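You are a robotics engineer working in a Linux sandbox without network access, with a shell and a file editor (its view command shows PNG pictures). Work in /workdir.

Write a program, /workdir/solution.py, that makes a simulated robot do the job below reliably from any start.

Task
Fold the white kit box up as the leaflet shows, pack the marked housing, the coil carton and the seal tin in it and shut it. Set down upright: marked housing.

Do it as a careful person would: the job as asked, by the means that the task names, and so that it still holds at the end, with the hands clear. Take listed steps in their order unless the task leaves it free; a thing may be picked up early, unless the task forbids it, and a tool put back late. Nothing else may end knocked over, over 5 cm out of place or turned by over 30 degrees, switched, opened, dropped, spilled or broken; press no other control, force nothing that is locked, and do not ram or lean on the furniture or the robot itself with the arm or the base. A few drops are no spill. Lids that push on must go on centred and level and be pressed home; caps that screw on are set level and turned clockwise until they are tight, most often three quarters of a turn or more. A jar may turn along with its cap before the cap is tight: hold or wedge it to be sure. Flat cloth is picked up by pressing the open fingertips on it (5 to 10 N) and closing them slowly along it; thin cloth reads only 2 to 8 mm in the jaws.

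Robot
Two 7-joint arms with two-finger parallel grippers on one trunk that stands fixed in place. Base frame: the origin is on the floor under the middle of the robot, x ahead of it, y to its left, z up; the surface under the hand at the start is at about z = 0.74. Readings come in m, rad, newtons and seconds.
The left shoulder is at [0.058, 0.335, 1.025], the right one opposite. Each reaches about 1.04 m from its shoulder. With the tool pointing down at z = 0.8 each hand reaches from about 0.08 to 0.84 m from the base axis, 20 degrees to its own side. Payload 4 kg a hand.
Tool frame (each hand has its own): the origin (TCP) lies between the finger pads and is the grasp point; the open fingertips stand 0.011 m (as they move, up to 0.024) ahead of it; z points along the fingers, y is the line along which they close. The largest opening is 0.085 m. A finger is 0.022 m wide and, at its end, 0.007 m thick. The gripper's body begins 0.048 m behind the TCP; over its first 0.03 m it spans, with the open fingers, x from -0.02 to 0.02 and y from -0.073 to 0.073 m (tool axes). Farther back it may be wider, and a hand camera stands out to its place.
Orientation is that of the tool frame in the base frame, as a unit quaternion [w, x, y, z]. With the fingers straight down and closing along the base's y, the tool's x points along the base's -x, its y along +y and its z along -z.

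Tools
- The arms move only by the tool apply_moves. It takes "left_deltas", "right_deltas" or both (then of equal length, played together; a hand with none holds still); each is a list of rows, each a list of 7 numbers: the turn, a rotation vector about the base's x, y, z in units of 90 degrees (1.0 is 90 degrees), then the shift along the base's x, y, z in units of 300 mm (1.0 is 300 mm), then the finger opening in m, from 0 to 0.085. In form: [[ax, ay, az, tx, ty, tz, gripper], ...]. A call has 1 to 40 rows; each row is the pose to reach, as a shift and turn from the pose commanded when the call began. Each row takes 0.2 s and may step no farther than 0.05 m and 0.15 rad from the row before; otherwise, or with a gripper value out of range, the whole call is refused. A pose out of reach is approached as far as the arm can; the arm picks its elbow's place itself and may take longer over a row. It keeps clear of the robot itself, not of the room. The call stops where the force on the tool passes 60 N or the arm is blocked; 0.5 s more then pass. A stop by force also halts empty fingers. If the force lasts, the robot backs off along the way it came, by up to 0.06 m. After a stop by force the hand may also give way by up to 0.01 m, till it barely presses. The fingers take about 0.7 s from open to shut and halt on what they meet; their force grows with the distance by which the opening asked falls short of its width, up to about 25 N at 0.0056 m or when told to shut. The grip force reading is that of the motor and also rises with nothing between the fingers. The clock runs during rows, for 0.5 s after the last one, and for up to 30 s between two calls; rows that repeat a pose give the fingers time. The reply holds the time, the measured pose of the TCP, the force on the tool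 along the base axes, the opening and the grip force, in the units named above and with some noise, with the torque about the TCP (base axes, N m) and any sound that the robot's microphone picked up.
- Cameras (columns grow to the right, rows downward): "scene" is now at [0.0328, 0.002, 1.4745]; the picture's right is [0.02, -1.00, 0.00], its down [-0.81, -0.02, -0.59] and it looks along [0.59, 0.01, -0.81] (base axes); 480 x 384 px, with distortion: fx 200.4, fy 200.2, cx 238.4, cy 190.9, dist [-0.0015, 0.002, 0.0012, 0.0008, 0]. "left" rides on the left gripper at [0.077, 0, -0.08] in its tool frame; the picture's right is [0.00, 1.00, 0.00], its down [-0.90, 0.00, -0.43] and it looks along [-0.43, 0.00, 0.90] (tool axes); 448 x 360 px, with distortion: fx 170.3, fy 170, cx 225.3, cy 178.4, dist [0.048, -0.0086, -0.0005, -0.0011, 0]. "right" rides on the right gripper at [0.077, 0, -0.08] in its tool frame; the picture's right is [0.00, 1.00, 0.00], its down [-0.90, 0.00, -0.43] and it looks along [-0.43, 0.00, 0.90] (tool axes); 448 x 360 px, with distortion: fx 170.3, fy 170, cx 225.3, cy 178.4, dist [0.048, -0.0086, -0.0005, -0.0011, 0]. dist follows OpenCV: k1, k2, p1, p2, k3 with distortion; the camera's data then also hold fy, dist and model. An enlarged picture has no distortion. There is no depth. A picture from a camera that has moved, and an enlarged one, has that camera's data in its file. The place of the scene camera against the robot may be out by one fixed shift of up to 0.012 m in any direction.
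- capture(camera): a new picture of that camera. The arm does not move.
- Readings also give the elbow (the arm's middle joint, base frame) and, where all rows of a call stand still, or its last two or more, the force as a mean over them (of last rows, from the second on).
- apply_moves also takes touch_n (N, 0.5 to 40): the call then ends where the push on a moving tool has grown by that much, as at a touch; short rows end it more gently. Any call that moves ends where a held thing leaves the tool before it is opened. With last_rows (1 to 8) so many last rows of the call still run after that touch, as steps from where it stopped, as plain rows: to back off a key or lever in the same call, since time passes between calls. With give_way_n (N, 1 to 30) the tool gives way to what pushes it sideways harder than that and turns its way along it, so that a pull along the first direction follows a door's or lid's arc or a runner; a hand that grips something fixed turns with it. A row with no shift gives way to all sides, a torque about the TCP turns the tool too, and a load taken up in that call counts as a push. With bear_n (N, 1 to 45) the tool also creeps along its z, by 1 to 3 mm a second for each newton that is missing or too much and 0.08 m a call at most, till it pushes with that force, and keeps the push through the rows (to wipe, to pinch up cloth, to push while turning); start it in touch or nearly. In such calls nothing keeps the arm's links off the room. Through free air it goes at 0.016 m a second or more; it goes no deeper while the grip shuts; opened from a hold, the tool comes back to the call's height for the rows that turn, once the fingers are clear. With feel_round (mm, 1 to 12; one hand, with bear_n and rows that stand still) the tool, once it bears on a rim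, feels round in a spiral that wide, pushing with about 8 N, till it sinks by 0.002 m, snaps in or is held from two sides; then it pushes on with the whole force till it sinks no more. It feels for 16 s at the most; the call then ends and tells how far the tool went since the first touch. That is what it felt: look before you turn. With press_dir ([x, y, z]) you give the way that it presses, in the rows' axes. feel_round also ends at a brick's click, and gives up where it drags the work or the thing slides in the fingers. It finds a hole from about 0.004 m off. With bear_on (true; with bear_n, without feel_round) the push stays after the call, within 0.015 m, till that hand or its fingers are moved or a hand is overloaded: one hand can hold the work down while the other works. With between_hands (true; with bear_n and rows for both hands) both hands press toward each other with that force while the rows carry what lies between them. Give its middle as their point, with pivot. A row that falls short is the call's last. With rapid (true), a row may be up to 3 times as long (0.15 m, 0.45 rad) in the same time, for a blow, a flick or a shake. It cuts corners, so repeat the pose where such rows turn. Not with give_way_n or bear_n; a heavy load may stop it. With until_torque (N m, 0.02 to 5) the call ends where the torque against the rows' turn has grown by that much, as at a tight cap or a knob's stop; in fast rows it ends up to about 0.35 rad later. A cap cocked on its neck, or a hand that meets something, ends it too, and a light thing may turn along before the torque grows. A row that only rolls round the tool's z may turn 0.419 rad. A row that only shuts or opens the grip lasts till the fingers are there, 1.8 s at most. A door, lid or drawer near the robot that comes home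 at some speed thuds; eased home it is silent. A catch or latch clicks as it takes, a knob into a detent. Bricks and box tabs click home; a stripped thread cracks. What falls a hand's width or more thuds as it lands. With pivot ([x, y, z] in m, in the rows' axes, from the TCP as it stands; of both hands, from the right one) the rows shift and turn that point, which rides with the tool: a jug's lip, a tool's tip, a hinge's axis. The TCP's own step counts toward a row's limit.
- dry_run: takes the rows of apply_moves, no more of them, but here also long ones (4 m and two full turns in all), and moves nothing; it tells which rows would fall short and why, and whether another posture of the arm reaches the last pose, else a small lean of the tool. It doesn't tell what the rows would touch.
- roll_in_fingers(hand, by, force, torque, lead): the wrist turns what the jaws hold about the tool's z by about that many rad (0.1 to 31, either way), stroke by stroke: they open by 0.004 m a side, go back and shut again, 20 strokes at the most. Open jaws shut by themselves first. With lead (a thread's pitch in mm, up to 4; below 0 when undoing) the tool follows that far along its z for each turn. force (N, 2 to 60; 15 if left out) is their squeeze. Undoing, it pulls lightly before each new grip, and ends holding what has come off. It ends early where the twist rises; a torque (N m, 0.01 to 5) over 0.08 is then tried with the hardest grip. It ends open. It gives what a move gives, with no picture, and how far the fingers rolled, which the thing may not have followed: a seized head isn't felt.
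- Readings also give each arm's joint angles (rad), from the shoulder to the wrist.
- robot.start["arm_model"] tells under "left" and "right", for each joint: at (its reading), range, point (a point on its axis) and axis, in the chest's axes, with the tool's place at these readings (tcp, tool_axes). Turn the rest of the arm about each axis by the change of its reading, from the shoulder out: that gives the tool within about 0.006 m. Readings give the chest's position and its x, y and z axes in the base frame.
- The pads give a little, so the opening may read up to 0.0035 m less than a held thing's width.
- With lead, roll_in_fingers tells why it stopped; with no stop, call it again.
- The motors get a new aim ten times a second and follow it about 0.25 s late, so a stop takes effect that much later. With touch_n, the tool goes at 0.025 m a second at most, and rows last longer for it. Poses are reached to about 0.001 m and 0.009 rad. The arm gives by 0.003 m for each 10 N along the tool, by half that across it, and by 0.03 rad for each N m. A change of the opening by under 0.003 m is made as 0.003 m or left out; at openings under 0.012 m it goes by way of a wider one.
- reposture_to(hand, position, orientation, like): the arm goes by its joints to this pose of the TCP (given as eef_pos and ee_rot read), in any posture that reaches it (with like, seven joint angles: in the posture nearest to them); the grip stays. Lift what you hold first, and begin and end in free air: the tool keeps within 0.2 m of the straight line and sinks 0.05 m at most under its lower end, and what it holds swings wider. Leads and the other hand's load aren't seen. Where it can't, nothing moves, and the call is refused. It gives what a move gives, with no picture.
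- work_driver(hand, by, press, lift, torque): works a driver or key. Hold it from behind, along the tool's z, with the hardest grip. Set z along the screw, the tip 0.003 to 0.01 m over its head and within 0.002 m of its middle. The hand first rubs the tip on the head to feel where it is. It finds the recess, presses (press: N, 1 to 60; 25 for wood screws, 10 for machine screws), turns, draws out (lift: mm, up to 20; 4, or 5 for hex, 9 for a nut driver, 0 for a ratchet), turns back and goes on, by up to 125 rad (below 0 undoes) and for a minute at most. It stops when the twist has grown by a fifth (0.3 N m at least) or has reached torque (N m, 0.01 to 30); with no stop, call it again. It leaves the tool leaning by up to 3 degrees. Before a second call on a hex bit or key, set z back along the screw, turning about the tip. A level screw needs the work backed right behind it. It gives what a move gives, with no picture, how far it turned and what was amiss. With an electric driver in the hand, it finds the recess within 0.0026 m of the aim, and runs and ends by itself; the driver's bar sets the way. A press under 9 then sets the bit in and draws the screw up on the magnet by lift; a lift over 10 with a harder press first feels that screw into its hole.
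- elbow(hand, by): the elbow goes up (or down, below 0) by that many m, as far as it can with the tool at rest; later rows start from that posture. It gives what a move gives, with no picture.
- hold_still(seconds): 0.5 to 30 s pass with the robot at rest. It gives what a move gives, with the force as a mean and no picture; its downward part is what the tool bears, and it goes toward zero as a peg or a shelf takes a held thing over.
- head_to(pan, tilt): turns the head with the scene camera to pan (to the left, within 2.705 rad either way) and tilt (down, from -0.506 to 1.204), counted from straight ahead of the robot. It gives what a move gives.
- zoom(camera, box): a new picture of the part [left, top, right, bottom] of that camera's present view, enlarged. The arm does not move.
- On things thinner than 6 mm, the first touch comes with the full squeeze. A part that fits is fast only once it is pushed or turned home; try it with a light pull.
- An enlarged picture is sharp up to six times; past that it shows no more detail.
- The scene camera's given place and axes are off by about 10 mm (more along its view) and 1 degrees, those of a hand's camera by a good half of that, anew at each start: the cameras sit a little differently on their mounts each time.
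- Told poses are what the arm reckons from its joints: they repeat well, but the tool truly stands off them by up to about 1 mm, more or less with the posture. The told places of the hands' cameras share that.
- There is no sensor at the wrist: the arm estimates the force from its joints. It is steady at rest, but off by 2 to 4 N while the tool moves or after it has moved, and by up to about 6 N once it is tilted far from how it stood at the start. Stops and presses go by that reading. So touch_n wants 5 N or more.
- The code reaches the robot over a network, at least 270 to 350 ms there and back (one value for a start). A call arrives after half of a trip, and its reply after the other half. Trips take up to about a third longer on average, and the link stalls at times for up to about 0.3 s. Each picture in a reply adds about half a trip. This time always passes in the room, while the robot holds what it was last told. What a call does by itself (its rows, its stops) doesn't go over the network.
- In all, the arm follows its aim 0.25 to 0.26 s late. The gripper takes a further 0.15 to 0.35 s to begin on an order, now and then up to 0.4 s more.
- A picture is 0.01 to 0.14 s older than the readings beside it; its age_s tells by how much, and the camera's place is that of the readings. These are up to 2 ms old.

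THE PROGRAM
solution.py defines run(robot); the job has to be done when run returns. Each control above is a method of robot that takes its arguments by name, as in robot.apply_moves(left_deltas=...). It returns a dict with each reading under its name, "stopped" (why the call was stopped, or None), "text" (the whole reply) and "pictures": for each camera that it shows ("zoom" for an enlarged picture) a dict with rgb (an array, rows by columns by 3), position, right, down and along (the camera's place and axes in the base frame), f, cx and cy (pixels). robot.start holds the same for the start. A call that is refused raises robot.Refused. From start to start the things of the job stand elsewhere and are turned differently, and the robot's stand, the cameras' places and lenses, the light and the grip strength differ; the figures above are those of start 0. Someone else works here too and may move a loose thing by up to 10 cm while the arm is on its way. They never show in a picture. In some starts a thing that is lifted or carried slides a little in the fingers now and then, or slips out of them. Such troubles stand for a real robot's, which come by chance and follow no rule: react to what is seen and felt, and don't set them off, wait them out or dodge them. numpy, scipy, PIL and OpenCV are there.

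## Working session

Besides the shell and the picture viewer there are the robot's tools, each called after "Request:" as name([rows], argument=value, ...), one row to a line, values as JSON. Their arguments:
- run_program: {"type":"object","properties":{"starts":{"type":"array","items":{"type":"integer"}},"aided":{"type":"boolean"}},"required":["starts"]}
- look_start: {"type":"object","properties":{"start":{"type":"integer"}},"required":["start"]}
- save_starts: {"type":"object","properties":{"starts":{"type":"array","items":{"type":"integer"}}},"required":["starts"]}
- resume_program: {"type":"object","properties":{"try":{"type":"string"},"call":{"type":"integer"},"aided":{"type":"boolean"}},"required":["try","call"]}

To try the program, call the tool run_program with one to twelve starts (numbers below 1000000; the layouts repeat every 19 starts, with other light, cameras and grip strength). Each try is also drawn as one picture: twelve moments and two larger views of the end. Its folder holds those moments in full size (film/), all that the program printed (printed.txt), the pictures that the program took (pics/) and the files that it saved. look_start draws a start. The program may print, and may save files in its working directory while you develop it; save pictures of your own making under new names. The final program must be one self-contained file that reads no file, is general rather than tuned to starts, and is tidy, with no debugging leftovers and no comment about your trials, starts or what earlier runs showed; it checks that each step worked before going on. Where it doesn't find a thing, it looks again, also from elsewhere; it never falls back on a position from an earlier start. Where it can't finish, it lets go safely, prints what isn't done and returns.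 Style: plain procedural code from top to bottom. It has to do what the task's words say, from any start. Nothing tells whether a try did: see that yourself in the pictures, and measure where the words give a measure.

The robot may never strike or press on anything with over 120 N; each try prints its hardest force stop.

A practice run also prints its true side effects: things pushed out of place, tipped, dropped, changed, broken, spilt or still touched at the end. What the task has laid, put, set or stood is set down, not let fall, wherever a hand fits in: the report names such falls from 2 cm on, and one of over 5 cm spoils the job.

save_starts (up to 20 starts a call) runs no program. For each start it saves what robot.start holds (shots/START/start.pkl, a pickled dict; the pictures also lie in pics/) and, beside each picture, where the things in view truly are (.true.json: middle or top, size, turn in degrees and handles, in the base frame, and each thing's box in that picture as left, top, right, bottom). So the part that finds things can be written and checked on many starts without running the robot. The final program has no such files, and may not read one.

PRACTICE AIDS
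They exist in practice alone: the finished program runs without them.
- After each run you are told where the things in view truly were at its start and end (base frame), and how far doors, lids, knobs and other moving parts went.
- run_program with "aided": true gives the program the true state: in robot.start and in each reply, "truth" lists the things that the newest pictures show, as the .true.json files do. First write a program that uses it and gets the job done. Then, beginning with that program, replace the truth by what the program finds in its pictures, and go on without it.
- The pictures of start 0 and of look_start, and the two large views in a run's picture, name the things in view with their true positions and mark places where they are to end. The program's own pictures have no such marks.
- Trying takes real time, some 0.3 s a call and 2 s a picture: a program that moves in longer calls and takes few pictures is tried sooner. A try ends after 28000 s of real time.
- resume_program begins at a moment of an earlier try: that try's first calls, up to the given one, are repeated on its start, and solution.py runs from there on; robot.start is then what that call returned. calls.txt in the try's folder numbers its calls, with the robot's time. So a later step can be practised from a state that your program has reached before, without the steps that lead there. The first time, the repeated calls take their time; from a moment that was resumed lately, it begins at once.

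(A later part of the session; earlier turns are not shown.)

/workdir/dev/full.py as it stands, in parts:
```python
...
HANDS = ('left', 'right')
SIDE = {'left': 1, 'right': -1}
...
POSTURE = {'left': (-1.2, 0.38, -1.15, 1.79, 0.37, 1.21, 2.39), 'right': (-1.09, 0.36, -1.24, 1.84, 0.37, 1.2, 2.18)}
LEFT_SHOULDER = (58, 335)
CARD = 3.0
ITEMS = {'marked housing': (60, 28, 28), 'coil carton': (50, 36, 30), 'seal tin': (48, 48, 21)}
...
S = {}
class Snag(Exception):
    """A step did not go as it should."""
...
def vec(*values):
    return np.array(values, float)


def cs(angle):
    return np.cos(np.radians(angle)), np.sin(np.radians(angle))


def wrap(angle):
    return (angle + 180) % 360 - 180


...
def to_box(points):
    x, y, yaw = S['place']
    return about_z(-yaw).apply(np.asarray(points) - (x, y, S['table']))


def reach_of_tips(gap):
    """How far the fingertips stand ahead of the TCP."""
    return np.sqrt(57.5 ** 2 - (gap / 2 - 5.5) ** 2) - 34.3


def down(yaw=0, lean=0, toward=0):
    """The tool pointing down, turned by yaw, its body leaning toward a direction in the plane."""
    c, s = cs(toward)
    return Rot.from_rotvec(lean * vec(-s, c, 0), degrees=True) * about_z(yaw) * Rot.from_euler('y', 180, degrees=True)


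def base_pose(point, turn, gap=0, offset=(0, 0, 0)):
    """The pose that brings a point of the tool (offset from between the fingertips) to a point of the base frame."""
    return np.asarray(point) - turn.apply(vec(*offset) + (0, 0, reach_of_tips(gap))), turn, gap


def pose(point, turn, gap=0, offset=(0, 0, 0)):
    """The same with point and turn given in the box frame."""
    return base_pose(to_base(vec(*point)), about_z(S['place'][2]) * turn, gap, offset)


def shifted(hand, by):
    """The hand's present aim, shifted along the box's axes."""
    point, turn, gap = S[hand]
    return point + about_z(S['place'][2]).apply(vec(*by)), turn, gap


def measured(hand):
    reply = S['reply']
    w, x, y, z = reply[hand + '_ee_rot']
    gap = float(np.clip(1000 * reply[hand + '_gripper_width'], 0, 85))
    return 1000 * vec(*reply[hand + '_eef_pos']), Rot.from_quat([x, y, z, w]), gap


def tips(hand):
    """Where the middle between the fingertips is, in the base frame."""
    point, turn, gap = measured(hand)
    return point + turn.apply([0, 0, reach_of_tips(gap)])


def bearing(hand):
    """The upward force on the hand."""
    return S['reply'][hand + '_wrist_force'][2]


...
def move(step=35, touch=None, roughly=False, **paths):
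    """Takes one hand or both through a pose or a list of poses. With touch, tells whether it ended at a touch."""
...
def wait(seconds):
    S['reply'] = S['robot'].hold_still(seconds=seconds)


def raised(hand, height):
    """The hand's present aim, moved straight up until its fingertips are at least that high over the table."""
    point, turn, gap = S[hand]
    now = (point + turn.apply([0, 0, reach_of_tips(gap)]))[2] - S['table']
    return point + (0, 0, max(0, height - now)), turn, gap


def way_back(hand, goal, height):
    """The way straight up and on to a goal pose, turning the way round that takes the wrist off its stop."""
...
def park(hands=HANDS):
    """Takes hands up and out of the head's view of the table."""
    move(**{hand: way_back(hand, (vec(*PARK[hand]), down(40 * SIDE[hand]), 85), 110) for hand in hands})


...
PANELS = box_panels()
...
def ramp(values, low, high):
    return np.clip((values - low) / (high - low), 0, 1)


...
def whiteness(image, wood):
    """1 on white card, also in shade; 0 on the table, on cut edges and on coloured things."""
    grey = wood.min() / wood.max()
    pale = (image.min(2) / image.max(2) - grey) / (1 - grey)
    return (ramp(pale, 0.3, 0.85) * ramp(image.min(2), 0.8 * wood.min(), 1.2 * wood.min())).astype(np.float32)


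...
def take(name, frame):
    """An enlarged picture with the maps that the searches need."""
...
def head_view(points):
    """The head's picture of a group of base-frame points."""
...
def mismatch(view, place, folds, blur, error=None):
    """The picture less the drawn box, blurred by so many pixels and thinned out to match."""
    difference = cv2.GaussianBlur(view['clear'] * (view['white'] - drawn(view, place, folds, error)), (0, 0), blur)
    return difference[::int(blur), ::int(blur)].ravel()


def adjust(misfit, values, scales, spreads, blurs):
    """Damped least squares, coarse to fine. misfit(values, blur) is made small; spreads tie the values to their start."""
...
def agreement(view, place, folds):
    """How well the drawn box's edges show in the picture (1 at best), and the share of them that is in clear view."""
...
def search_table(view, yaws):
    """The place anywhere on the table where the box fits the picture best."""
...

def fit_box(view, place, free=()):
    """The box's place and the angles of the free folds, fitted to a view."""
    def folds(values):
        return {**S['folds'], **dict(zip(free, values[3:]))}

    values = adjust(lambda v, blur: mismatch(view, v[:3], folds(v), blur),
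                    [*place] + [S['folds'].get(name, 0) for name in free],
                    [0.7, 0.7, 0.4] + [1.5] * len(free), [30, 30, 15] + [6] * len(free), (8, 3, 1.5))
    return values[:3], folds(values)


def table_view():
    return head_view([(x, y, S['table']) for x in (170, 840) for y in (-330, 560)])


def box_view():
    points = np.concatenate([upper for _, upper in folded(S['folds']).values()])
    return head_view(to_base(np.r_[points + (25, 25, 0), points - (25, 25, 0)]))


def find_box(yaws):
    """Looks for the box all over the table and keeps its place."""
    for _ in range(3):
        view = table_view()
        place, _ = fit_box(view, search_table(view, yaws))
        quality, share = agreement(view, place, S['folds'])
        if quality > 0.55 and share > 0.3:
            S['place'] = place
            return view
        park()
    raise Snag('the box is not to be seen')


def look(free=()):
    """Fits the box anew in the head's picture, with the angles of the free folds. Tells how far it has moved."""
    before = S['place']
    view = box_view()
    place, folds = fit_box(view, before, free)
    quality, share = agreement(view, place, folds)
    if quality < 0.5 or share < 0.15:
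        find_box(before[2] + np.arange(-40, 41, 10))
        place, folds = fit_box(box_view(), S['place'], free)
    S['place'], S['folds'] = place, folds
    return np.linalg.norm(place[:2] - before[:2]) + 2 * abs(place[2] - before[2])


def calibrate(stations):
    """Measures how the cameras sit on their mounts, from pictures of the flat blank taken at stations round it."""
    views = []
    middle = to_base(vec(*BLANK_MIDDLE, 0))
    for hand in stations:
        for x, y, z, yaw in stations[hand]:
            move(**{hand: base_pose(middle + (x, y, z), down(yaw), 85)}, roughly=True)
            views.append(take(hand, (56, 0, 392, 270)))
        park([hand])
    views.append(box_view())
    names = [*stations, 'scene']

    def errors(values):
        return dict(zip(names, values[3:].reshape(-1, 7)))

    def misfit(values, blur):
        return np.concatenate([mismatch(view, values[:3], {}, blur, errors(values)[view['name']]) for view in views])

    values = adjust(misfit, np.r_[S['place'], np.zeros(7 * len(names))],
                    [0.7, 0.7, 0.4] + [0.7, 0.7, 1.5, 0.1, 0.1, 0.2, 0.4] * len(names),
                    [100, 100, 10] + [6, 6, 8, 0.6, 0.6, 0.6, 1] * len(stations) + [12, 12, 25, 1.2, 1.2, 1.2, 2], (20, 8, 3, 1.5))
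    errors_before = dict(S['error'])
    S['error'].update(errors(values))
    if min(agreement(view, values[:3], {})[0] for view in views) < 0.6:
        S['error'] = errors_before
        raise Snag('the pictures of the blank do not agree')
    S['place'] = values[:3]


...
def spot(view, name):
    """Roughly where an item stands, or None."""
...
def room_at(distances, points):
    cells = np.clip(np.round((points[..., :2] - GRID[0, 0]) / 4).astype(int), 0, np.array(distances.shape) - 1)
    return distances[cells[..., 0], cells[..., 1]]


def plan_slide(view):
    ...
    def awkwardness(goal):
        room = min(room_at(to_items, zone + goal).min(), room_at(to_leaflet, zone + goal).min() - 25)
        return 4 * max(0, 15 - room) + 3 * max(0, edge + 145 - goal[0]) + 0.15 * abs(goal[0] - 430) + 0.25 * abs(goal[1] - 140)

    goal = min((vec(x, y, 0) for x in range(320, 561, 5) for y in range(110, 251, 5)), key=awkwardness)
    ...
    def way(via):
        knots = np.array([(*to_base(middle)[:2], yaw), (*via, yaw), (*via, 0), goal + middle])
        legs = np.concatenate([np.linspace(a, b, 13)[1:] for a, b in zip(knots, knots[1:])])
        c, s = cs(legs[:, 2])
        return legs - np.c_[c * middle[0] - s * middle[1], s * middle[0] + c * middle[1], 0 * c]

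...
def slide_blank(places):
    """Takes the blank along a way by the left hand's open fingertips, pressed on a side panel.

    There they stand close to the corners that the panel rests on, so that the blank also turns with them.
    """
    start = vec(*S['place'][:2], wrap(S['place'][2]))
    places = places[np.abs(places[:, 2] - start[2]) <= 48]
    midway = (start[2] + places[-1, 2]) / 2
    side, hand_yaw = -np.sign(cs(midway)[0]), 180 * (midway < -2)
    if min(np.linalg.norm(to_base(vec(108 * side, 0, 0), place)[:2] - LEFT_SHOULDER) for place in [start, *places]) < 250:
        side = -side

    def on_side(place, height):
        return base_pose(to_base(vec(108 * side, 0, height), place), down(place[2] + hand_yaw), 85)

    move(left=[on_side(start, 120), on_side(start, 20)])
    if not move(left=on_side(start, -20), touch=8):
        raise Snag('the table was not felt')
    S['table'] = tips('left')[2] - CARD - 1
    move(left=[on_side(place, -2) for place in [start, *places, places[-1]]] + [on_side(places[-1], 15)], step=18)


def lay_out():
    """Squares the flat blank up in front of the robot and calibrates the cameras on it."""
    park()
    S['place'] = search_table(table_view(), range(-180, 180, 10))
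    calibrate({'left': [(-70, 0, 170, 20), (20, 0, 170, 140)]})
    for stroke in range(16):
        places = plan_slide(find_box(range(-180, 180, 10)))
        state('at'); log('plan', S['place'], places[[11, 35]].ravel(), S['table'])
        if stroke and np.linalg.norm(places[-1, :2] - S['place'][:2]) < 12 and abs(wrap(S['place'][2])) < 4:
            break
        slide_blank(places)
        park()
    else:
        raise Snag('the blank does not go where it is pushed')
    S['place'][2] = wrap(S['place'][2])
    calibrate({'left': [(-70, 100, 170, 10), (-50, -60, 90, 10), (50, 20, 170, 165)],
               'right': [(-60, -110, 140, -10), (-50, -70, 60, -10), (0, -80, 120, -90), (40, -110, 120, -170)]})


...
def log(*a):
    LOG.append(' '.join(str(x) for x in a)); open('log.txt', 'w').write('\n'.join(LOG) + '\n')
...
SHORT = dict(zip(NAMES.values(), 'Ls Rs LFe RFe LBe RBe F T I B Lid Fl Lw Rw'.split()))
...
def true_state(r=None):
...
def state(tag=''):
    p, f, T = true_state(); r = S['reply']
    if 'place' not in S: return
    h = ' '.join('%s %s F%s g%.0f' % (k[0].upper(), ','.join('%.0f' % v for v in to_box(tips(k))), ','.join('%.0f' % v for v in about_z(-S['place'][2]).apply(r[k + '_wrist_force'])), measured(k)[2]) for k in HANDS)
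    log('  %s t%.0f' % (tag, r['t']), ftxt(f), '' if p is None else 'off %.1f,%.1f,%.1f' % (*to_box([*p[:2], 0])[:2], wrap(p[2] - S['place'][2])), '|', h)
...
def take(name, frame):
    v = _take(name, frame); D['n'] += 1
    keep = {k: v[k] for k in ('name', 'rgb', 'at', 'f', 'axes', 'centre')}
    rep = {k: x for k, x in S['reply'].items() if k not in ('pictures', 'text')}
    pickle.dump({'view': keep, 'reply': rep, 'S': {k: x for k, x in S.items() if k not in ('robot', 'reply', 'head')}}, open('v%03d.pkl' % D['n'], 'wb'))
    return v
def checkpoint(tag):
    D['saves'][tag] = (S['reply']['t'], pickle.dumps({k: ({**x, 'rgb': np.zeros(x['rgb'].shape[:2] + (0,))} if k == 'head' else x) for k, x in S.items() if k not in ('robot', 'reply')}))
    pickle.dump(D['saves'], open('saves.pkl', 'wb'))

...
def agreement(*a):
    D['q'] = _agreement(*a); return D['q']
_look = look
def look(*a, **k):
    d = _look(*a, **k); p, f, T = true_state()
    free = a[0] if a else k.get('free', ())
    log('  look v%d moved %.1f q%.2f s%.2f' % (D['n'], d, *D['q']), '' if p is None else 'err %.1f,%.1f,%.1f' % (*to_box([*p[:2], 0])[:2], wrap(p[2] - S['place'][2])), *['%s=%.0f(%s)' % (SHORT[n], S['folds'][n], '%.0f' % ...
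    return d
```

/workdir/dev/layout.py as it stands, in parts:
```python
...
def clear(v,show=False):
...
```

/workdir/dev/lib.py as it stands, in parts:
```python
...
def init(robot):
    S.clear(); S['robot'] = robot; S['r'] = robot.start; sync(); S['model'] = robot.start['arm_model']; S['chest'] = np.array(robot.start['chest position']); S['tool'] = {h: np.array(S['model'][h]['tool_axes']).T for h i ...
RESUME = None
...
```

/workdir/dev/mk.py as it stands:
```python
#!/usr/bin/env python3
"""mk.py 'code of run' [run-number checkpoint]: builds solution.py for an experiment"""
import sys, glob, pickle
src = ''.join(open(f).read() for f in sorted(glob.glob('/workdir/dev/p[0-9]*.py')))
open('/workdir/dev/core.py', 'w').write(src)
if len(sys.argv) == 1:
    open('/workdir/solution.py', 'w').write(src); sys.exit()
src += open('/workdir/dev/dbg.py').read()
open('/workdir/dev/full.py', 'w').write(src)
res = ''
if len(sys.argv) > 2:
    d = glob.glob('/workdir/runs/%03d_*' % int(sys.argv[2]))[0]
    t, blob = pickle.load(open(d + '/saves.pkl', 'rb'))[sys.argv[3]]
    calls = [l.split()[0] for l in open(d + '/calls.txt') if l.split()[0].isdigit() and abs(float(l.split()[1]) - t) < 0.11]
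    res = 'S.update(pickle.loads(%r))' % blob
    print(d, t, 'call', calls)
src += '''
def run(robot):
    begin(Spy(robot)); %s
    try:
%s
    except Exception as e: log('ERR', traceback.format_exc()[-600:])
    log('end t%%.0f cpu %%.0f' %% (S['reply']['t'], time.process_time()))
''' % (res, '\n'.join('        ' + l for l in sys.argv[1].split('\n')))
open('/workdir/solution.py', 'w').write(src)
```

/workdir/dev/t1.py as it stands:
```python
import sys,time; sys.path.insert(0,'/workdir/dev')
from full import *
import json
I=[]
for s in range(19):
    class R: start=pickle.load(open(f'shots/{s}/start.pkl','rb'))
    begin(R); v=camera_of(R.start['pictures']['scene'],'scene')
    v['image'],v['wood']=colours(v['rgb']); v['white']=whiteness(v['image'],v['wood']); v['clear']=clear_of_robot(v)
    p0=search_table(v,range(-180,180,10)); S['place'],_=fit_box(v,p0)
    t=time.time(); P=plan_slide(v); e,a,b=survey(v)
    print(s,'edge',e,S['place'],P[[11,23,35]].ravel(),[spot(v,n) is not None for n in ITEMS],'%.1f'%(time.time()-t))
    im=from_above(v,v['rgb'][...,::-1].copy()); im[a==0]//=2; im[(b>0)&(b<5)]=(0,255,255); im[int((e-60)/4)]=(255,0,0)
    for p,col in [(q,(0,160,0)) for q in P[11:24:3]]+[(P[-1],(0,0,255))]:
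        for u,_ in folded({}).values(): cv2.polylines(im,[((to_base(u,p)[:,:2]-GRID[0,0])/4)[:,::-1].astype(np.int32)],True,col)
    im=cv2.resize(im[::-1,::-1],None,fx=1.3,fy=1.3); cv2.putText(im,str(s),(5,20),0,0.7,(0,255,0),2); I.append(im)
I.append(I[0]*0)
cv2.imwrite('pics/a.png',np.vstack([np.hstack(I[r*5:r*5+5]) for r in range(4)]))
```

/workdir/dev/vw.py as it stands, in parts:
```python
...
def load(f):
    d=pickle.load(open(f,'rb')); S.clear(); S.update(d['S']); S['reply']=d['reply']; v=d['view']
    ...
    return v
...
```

View /workdir/runs/035_start12/film.png

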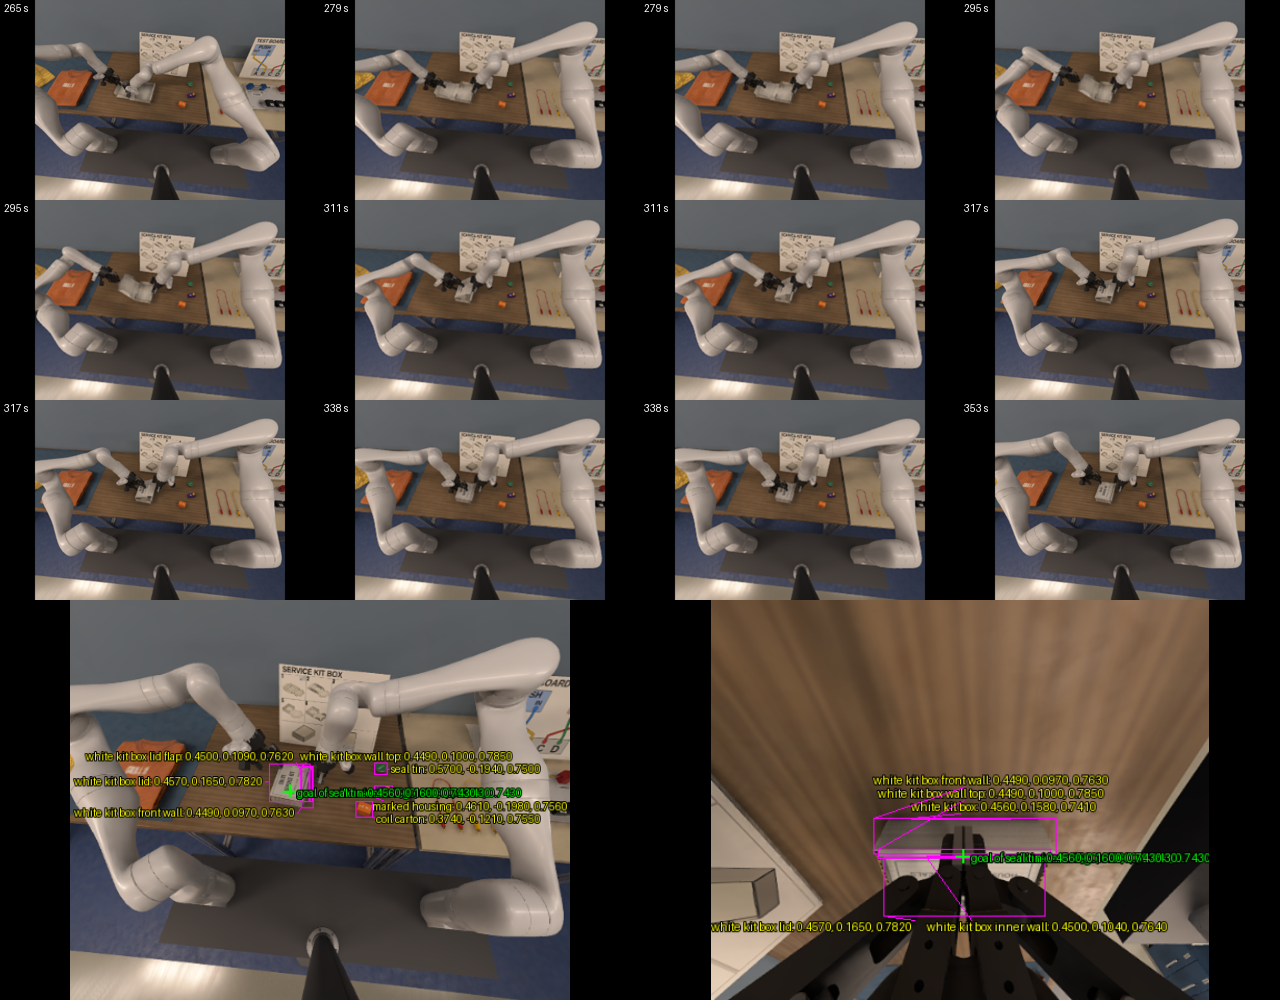

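```bash
cd /workdir && python3 - <<'E'
import pickle,numpy as np
for s in (0,5,8,11,17):
    st=pickle.load(open(f'shots/{s}/start.pkl','rb'))
    print([k for k in st if 'chest' in k], st['chest position'], np.round(st['arm_model']['left']['point'][1],4), np.round(st['arm_model']['right']['point'][1],4))
import re
def sub(f,a,b,n=1):
    s=open(f).read(); assert s.count(a)>=1,(f,a); open(f,'w').write(s.replace(a,b) if n==0 else s.replace(a,b,n))
sub('dev/p1_motion.py',"LEFT_SHOULDER = (58, 335)\n","SHOULDER = {'left': (58, 335, 1025), 'right': (58, -335, 1025)}\nWRIST = 310  # behind the TCP\n")
sub('dev/p1_motion.py','''    """The pose that brings a point of the tool (offset from between the fingertips) to a point of the base frame."""
    return np.asarray(point) - turn.apply(vec(*offset) + (0, 0, reach_of_tips(gap))), turn, gap
''','''    """The pose that brings a point of the tool (offset from between the fingertips) to a point of the base frame.

    The hand leans forward where its wrist would come nearer to a shoulder than the elbow allows.
    """
    while True:
        tcp = np.asarray(point) - turn.apply(vec(*offset) + (0, 0, reach_of_tips(gap)))
        if min(np.linalg.norm(tcp - turn.apply([0, 0, WRIST]) - SHOULDER[hand]) for hand in HANDS) > 256:
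            return tcp, turn, gap
        turn = Rot.from_euler('y', 0.5, degrees=True) * turn
''')
sub('dev/p2_vision.py','ramp(pale, 0.3, 0.85)','ramp(pale, 0.3, 0.6)')
s=open('dev/p2_vision.py').read()
a=s.index('def fit_box('); b=s.index('def table_view')
s=s[:a]+'''def fit_box(view, place, folds, free=()):
    """The box's place and the angles of the free folds, fitted to a view."""
    def angles(values):
        return {**folds, **dict(zip(free, values[3:]))}

    values = adjust(lambda v, blur: mismatch(view, v[:3], angles(v), blur), [*place] + [folds[name] for name in free],
                    [0.7, 0.7, 0.4] + [1.5] * len(free), [30, 30, 15] + [6] * len(free), (8, 3, 1.5))
    return values[:3], angles(values)


'''+s[b:]
s=s.replace("fit_box(view, search_table(view, yaws))","fit_box(view, search_table(view, yaws), S['folds'])")
a=s.index('def look('); b=s.index('def calibrate')
s=s[:a]+'''def look(*guesses):
    """Fits the box anew in the head's picture. Of the guesses at some folds (the likeliest first) the best is refined."""
    known = S['folds']
    S['folds'] = {**known, **guesses[0]} if guesses else known
    view = box_view()
    place, folds = fit_box(view, S['place'], S['folds'])
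    if guesses:
        best = min(guesses, key=lambda guess: np.square(mismatch(view, place, {**known, **guess}, 2)).sum())
        place, folds = fit_box(view, place, {**known, **best}, list(best))
    quality, share = agreement(view, place, folds)
    if quality < 0.55 or share < 0.15:
        raise Snag('the box does not look as it should')
    S['place'], S['folds'] = place, folds


def angle_of(name, likely):
    """Measures a fold."""
    look(*({name: angle} for angle in (likely, *range(0, 130, 10))))
    return S['folds'][name]


'''+s[b:]
open('dev/p2_vision.py','w').write(s)
sub('dev/p3_layout.py','''        room = min(room_at(to_items, zone + goal).min(), room_at(to_leaflet, zone + goal).min() - 25)
        return 4 * max(0, 15 - room) + 3 * max(0, edge + 145 - goal[0]) + 0.15 * abs(goal[0] - 430) + 0.25 * abs(goal[1] - 140)
''','''        room = min(room_at(to_items, zone + goal).min(), room_at(to_leaflet, zone + goal).min() - 12)
        stretch = np.linalg.norm((goal - SHOULDER['right'])[:2]) - 695
        return (4 * max(0, 15 - room) + 3 * max(0, edge + 145 - goal[0]) + 2 * max(0, stretch)
                + 0.2 * abs(goal[0] - 460) + 0.25 * abs(goal[1] - 140))
''')
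sub('dev/p3_layout.py',"- LEFT_SHOULDER)","- SHOULDER['left'][:2])")
sub('dev/p3_layout.py',"""        state('at'); log('plan', S['place'], places[[11, 35]].ravel(), S['table'])\n""","""        log('plan', S['place'], places[[11, 35]].ravel(), S['table'])\n""")
E
cat > dev/p4_fold.py <<'E'


# ---------------------------------------------------------------- folding

def fold(name):
    return S['folds'].get(name, 0)


def front(wall, top, inner):
    return {'front wall': wall, 'wall top': top, 'inner wall': inner}


def aside(hand):
    """The way up and out of the head's view of the box."""
    where = (0, 300, 110) if hand == 'left' else (0, -230, 100)
    return way_back(hand, pose(where, down(10 * SIDE[hand]), S[hand][2]), 75)


def press(hand, x, y, turn, force=29, height=CARD):
    """Brings the shut fingers down on the box and leaves them pushing."""
    def at(z):
        return pose((x, y, height + z), turn)

    move(**{hand: [raised(hand, 75), at(80 - height / 2), at(30), at(6)]})
    free = bearing(hand)
    move(**{hand: [at(1), at(-3), at(-7), at(-7)]})
    push = bearing(hand) - free
    if push < 4:
        raise Snag('the %s hand does not feel the box' % hand)
    stiffness = np.clip(push / max(to_box(tips(hand))[2] - height + 7, 1), 1.1, 3.5)
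    move(step=5, **{hand: [at(-7 - np.clip((force - push) / stiffness, -5, 17))] * 2})
    look()
    state('press f0 %.0f k %.1f' % (free, stiffness))


def break_crease(finger, width, outward, lean, low):
    """Lifts a flat panel off the table: a left fingertip presses against its free edge and carries it up by friction."""
    def arc(angle):
        return finger(width * cs(angle)[0] - 12, low + width * cs(angle)[1], lean)

    held = S['right']
    move(left=[raised('left', 75), finger(width + 7, 80, lean), finger(width + 7, 12, lean)])
    move(step=6, left=[finger(width + 6, low, lean)] * 2)
    move(step=4, left=[arc(0)] * 2, right=shifted('right', 6.6 * vec(*cs(outward), 0))); state('push')
    move(step=6, left=[arc(angle) for angle in np.linspace(5, 43, 8)]); state('arc')
    move(step=10, left=[finger(width + 7, width * cs(43)[1] - 3, lean), finger(width + 7, 4, lean)], right=held)


def raise_panel(name, finger, width, outward, most, dwell, enough, leans, low=-2):
    """Folds a panel over by its outer face, holds it there so that the crease takes a set, and lets it come back.

    leans are the hand's for lifting the panel off the table, at the start of the fold and at its end.
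    """
    def arc(angle):
        c, s = cs(angle)
        return finger((width - 9.5) * c + 1.5 * s, 1.5 + (width - 9.5) * s - 1.5 * c, np.interp(angle, (45, 95), leans[1:]))

    if fold(name) < 10:
        break_crease(finger, width, outward, leans[0], low)
        angle_of(name, 15)
    else:
        move(left=[raised('left', 75), finger(width + 7, 80, leans[1]), finger(width + 7, 4, leans[1])])
    move(step=12, left=[finger(width, 3, leans[1])] + [arc(angle) for angle in np.linspace(15, most, 12)]); state('over')
    wait(dwell)
    move(step=20, left=[arc(angle) for angle in np.linspace(most, 0.47 * most, 5)[1:]])
    move(left=aside('left'))
    if angle_of(name, 0.58 * most) < enough:
        raise Snag('a panel of the box does not stay up')


def edge_of_fingers(crease, sx, y):
    """Poses for the shut fingers' narrow side, so far out from a crease along y and so high.

    A lean is outward; below 0 it is away from the other hand instead.
    """
    def finger(out, z, lean):
        turn = down(0, lean, 90 - 90 * sx) if lean > 0 else down(0, -lean, 90)
        return pose((sx * (crease + out), y, z), turn, 0, (11 * sx, 0, 0))
    return finger


def outer_finger(x, crease, sy, gap):
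    """Poses for the pad of the open hand's outer finger, so far out from a crease along x and so high."""
    def finger(out, z, lean):
        return pose((x, crease + sy * out, z), down(0, lean, 90 * sy), gap, (0, sy * gap / 2, 0))
    return finger


def raise_sides():
    press('right', 0, -42, down(0, 35, -90))
    for sx in (-1, 1):
        if fold(('side', sx)) < 72:
            raise_panel(('side', sx), edge_of_fingers(81.5, sx, 25), 41.8, 90 - 90 * sx, 142, 7, 72, (0, 8, 0))


def turn_ear(hand, sx, sy):
    """The shut fingers sweep an ear round its upright crease."""
    def at(angle, z=10):
        c, s = cs(angle)
        point = vec(sx * 84, sy * 58.3) + 36 * vec(-sx * s, sy * c) + (1.5 + 11 * abs(c) + 8 * abs(s)) * vec(sx * c, sy * s)
        return pose((*point, z), down(0, 12, 90 * sy))

    if fold(('ear', sx, sy)) > 72:
        return
    move(**{hand: [raised(hand, 75), at(-25, 80), at(-25)]})
    move(step=15, **{hand: [at(angle) for angle in np.linspace(0, 155, 11)]}); state('ear over')
    wait(3)
    move(step=25, **{hand: [at(angle) for angle in np.linspace(155, 75, 4)[1:]] + [at(75, 75)]})
    move(**{hand: aside(hand)})
    if angle_of(('ear', sx, sy), 88) < 72:
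        raise Snag('an ear does not stay in')


def turn_back_ears_in():
    if bearing('right') < 15:
        press('right', 0, -42, down(0, 35, -90))
    for sx in (1, -1):
        turn_ear('left', sx, 1)
    move(right=aside('right'))


def turn_front_ears_in():
    press('left', 0, 42, down(0, 35, 90))
    for sx in (1, -1):
        turn_ear('right', sx, -1)


def raise_front():
    """Curls the front's last panel up by its free edge, then lifts the front wall by it."""
    finger, width = outer_finger(0, -61.5, -1, 60), 89.5

    def arc(angle):
        return finger(width * cs(angle)[0] - 10, width * cs(angle)[1], 12)

    if bearing('left') < 15:
        press('left', 0, 42, down(0, 35, 90))
    if fold('inner wall') < 20:
        held = S['left']
        move(right=[raised('right', 75), finger(width + 9, 70, 12), finger(width + 9, 12, 12)])
        move(step=6, right=[finger(width + 7, 0, 12)] * 2)
        move(step=4, right=[arc(0)] * 2, left=shifted('left', (0, -5.5, 0))); state('front push')
        move(step=6, right=[arc(angle) for angle in range(3, 19, 3)]
             + [finger(*at) for at in ((68, 33, 14), (60, 37, 16), (50, 40, 18), (44, 40, 20))]); state('front curl')
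        move(step=20, right=[finger(70, 35, 25), finger(110, 25, 35)], left=held)
        look(front(1, 8, 38), front(0, 4, 20), front(0, 0, 0))
        if fold('wall top') + fold('inner wall') < 24:
            raise Snag('the front does not come off the table')
    move(right=[raised('right', 40), finger(110, 25, 35)])
    move(step=20, right=finger(80, 7, 40))
    move(step=8, right=[finger(56, 7, 40)] + [finger(52 * cs(angle)[0] + 1, 52 * cs(angle)[1], 40 - angle / 9)
                                              for angle in (12, 20, 28, 36, 44, 52, 60, 70, 80, 90)]); state('front up')
    wait(2)
    move(step=20, right=[finger(20, 50, 30), finger(50, 48, 30), finger(110, 52, 35), finger(150, 35, 38)])
    look(front(30, 4, 28), front(15, 4, 28), front(1, 8, 38))
    if fold('front wall') < 15:
        raise Snag('the front wall does not stay up')


def roll_over():
    """The right hand's fingers roll the front over the ears and pinch it shut; the left hand presses its tabs home."""
    def inner(x, out, z, gap):
        return pose((x, -61.5 - out, z), down(0, 38, -90), gap, (0, gap / 2, 0))

    def outer(out, z, lean, gap):
        return pose((-45, -61.5 - out, z), down(0, lean, -90), gap, (0, -gap / 2, 0))

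    def pinch(z, gap=0):
        return pose((-45, -58.1, z), down(), gap)

    def on_top(z):
        return pose((52, -58, z), down(0, 40, 90))

    if bearing('left') < 15:
        press('left', 0, 42, down(0, 35, 90))
    move(right=[raised('right', 50), inner(0, 100, 75, 60), inner(0, 96, 48, 60)])
    move(step=8, right=[inner(0, out, z, 60) for out, z in ((60, 50), (40, 56), (20, 60), (5, 61), (-10, 61))]); state('roll')
    move(right=[inner(0, -10, 61, gap) for gap in (55, 50, 45, 42)])
    move(step=10, right=inner(-45, -10, 61, 42)); state('narrow')
    move(step=5, right=outer(2, 36, 38, 42)); state('upright')
    for z, lean, gap in ((33, 25, 40), (29, 12, 36), (24, 0, 31), (17, 0, 23), (12, 0, 16), (9, 0, 9)):
        move(step=5, right=[outer(1.5, z, lean, S['right'][2])] + [outer(1.5, z, lean, gap)] * 2); state('down %d' % z)
    S['heard'] = ''
    move(right=[pinch(9)] * 4); state('pinch')
    if measured('right')[2] < 13 and to_box(tips('right'))[2] < 21:
        move(right=[pinch(z) for z in (4, 4, 4, -2, -2, -2, -8, -8, -8)]); state('drag')
        move(left=[raised('left', 40), pose((50, 20, 75), down(0, 40, 90)), on_top(68), on_top(52)])
        for z in range(44, 15, -6):
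            move(step=4, left=[on_top(z)] * 2); state('top %d' % z)
            if bearing('left') > (28 if S['heard'].count('click') > 1 else 42):
                break
    move(right=[pinch(8)] * 2 + [pinch(8, 30)] * 4)
    move(step=15, right=pinch(75, 30)); state('open')
    move(right=aside('right'))
    move(left=aside('left'))
    S['folds'].update({name: 89 for name in PANELS if name[0] == 'side' or name[0] == 'ear' and name[2] < 0})
    look(front(90, 85, 95), front(70, 45, 95), front(52, 30, 70), front(45, 10, 45), front(30, 4, 28))
    if fold('front wall') < 80:
        S['folds'].update({name: 78 for name in PANELS if name[0] == 'side'})
        raise Snag('the tabs do not click home')
    S['folds'].update(front(90, 85, 95))


def raise_wings():
    press('right', 0, 126, down(0, 35, -90))
    for sx in (-1, 1):
        if fold(('wing', sx)) < 91:
            raise_panel(('wing', sx), edge_of_fingers(77.3, sx, 182), 34, 90 - 90 * sx, 168, 6, 91, (0, 8, -10), -1 - sx)


def raise_flap():
    press('right', -25, 158, down(0, 35, -90))
    raise_panel('flap', outer_finger(20, 217.8, 1, 24), 34, 90, 108, 3, 45, (12, 22, 22), 0)
    move(right=aside('right'))
E
cat > dev/p6_lid.py <<'E'


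# ---------------------------------------------------------------- shutting the lid

def lid(back, top, flap):
    return {'back wall': back, 'lid': top, 'flap': flap}


def on_lid(back, top, along):
    """A point (y, z) of the lid's outer face, so far from its crease, for the angles of the back wall and the lid."""
    return vec(61.5, 1.5) + 43.1 * vec(*cs(back)) + along * vec(*cs(back + top)) + 1.5 * vec(*cs(back + top - 90))


def leading_finger(point, lean=50, gap=0):
    return pose((0, *point), down(0, lean, 90), gap, (0, -gap / 2 - 7, 0))


def raise_lid():
    """With the right hand holding the front wall down, the left lifts the lid by its end, gets under it and stands it up."""
    finger, length = outer_finger(0, 61.5, 1, 60), 157.8

    def arc(angle):
        return finger(length * cs(angle)[0] - 7 - angle / 5, 4.5 + length * cs(angle)[1], 33)

    # The right wrist winds the long way round, to where its camera is out of the lid's way.
    move(right=[raised('right', 110)] + [pose((0, -170, 110), down(yaw)) for yaw in (-90, -180, -270)])
    look()
    press('right', 0, -61, down(90, 22, -90), 26, 47)
    if fold('back wall') < 20:
        move(left=[raised('left', 90), finger(length + 35, 90, 33), finger(length + 35, 20, 33)])
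        move(step=20, left=[finger(length + 22, 6, 33)] + [finger(length + 5, 4.5, 33)] * 2)
        move(step=4, left=[arc(0)] * 2); state('lid push')
        move(step=8, left=[arc(angle) for angle in (2, 4, 7, 10, 14, 18, 23)]); state('lid arc')
        wait(2)
        move(step=20, left=[finger(length + 5, 55, 33), finger(length + 40, 50, 33), finger(length + 60, 110, 45)]); state('lid rel')
    move(left=[raised('left', 110)] + [leading_finger(point) for point in ((288, 110), (288, 60), (258, 16))])
    move(step=12, left=leading_finger((209.5, 15))); state('lid under')
    move(step=12, left=[leading_finger(on_lid(back, 25, 104) - (0, 9 * (back < 50))) for back in (5, 10, 20, 30, 45, 60, 75, 92)])
    state('lid up')
    wait(3)
    S['folds'].update({name: 90 for name in PANELS if name[0] == 'ear'})
    look(lid(91, 27, fold('flap')), lid(5, 0, fold('flap')))
    if fold('back wall') < 70:
        raise Snag('the lid does not come up')


def shut_lid():
    """The left hand spans the back wall and the lid and lowers the lid, while the right tucks its flap in."""
    def lowered(top, lean=None):
        y, z = on_lid(91, top - 1, 72)
        return pose((0, y, z), down(0, lean or np.degrees(np.arccos((64.5 - y) / 80)), 90), 80, (0, -40, 0))

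    def tucking(y, z, lean=10):
        return pose((0, y, z), down(90, lean, -90), 0, (-11, 0, 0))

    raise_lid()
    move(step=12, left=leading_finger(on_lid(92, 28, 72), 45))
    move(left=[leading_finger(on_lid(92, 28, 72), 45, gap) for gap in (14, 26, 38, 50, 60, 70, 80, 80)]); state('opened')
    move(step=8, left=[lowered(36, 50), lowered(45, 48), lowered(52, 44)]); state('lid 52')
    move(step=10, right=[tucking(-50, 62, 22)] * 2)
    move(step=20, right=tucking(-85, 64, 12))
    move(step=6, left=[lowered(58, 40), lowered(65)]); state('lid low')
    move(step=4, right=[tucking(y, z) for y, z in ((-72, 62), (-64, 55), (-56, 51), (-46, 50))]); state('flap in')
    move(step=4, left=[lowered(72), lowered(79)]); state('flap down')
    move(step=15, right=[tucking(-60, 52), tucking(-100, 70)]); state('flap left')
    for top in (85, 90, 94):
        move(step=4, left=lowered(top)); state('home %d' % top)
        if bearing('left') > 20:
            break
    wait(5)
    move(step=4, left=[shifted('left', (0, 3, 4)), shifted('left', (0, 6, 12))])
    move(step=20, left=shifted('left', (0, 30, 70)))
    park()
    look(lid(90, 90, 88), lid(88, 80, 95), lid(80, 68, 70), lid(56, 48, 58)); state('shut')
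    if abs(fold('back wall') + fold('lid') - 180) > 6:
        raise Snag('the lid does not stay shut')
E
cat > dev/p9_run.py <<'E'


# ---------------------------------------------------------------- the job

def begin(robot):
    S.clear()
    S.update(robot=robot, reply=robot.start, heard='', table=740.0, folds={},
             error={name: np.zeros(7) for name in ('scene', *HANDS)})
    for hand in HANDS:
        S[hand] = measured(hand)
E
python3 - <<'E'
s=open('/workdir/dev/dbg.py').read()
a=s.index('_look = look')
s=s[:a]+'''_look = look
def look(*a):
    b = S['place']
    try: _look(*a)
    finally:
        p, f, T = true_state()
        log('  look v%d moved %.1f q%.2f s%.2f' % (D['n'], np.linalg.norm(S['place'][:2] - b[:2]), *D['q']), '' if p is None else 'err %.1f,%.1f,%.1f' % (*to_box([*p[:2], 0])[:2], wrap(p[2] - S['place'][2])), *['%s=%.0f(%s)' % (SHORT[n], S['folds'][n], '%.0f' % f[n] if n in f else '?') for n in (a[0] if a else ())])
def steps(*fs):
    for f in fs:
        checkpoint(f.__name__); log(f.__name__); f()
def item_views():
    v = table_view()
    for n in ITEMS:
        at = spot(v, n); log(n, at)
        for z, yaw in ((110, -10), (60, -90)):
            move(right=base_pose((*at, S['table'] + z), down(yaw), 85), roughly=True); take('right', (56, 0, 392, 270))
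        head_view([(*at, 750)])
    park()
'''
open('/workdir/dev/dbg.py','w').write(s)
s=open('/workdir/dev/mk.py').read()
s=s.replace("'/workdir/runs/%03d_*' % int(sys.argv[2])","'/workdir/runs/%03d_start%s' % (int(sys.argv[2].split(':')[0]), (sys.argv[2] + ':*').split(':')[1])")
open('/workdir/dev/mk.py','w').write(s)
E
sed -i "s/fit_box(v,p0)/fit_box(v,p0,{})/" dev/t1.py
python3 dev/mk.py "steps(get_ready, lay_out, item_views, raise_sides, turn_back_ears_in, turn_front_ears_in, raise_front, roll_over, raise_wings, raise_flap, shut_lid)" && python3 dev/t1.py | cut -c1-120 | awk '{print $1, $(NF-7), $(NF-6), $(NF-5)}' | tr '\n' ';'; python3 -m pyflakes dev/full.py 2>&1 | head
```

```text
['chest position', 'chest axes'] [0.0, 0.0, 1.0249] [0.0577 0.3349 0.    ] [ 0.0595 -0.3354  0.    ]
['chest position', 'chest axes'] [0.0001, 0.0, 1.0246] [0.0634 0.3342 0.    ] [ 0.0646 -0.3272  0.    ]
['chest position', 'chest axes'] [-0.0001, -0.0, 1.0247] [0.0593 0.3353 0.    ] [ 0.0598 -0.3354  0.    ]
['chest position', 'chest axes'] [-0.0, -0.0001, 1.025] [0.0598 0.3354 0.    ] [ 0.0588 -0.3353  0.    ]
['chest position', 'chest axes'] [-0.0001, 0.0001, 1.0247] [0.0603 0.3354 0.    ] [ 0.0564 -0.334   0.    ]
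0 0. 540. 165.;1 440. 155. 0.;2 445. 190. 0.;3 460. 160. 0.;4 460. 140. 0.;5 0. 485. 140.;6 430. 195. 0.;7 435. 220. 0.;8 380. 140. 0.;9 460. 140. 0.;10 430. 190. 0.;11 480. 140. 0.;12 460. 140. 0.;13 460. 160. 0.;14 420. 140. 0.;15 505. 140. 0.;16 400. 170. 0.;17 460. 140. 0.;18 460. 175. 0.;
python3.13: No module named pyflakes
```

```bash
cd /workdir && sed -i 's/return (4 \* max(0, 15 - room) +/return (max(0, 16 - room) ** 2 +/' dev/p3_layout.py && python3 dev/mk.py "steps(get_ready, lay_out, item_views, raise_sides, turn_back_ears_in, turn_front_ears_in, raise_front, roll_over, raise_wings, raise_flap, shut_lid)" && python3 dev/t1.py | sed -E 's/ edge.*\] \[.* ([0-9]+)\. +([0-9]+)\. +0\. ?\].*/ \1,\2/' | tr '\n' ';'
```

```text
0 540,165;1 440,155;2 445,190;3 460,160;4 460,140;5 485,140;6 430,195;7 435,220;8 380,140;9 485,250;10 430,190;11 480,140;12 460,140;13 460,160;14 420,140;15 505,140;16 400,170;17 460,140;18 460,175;
```

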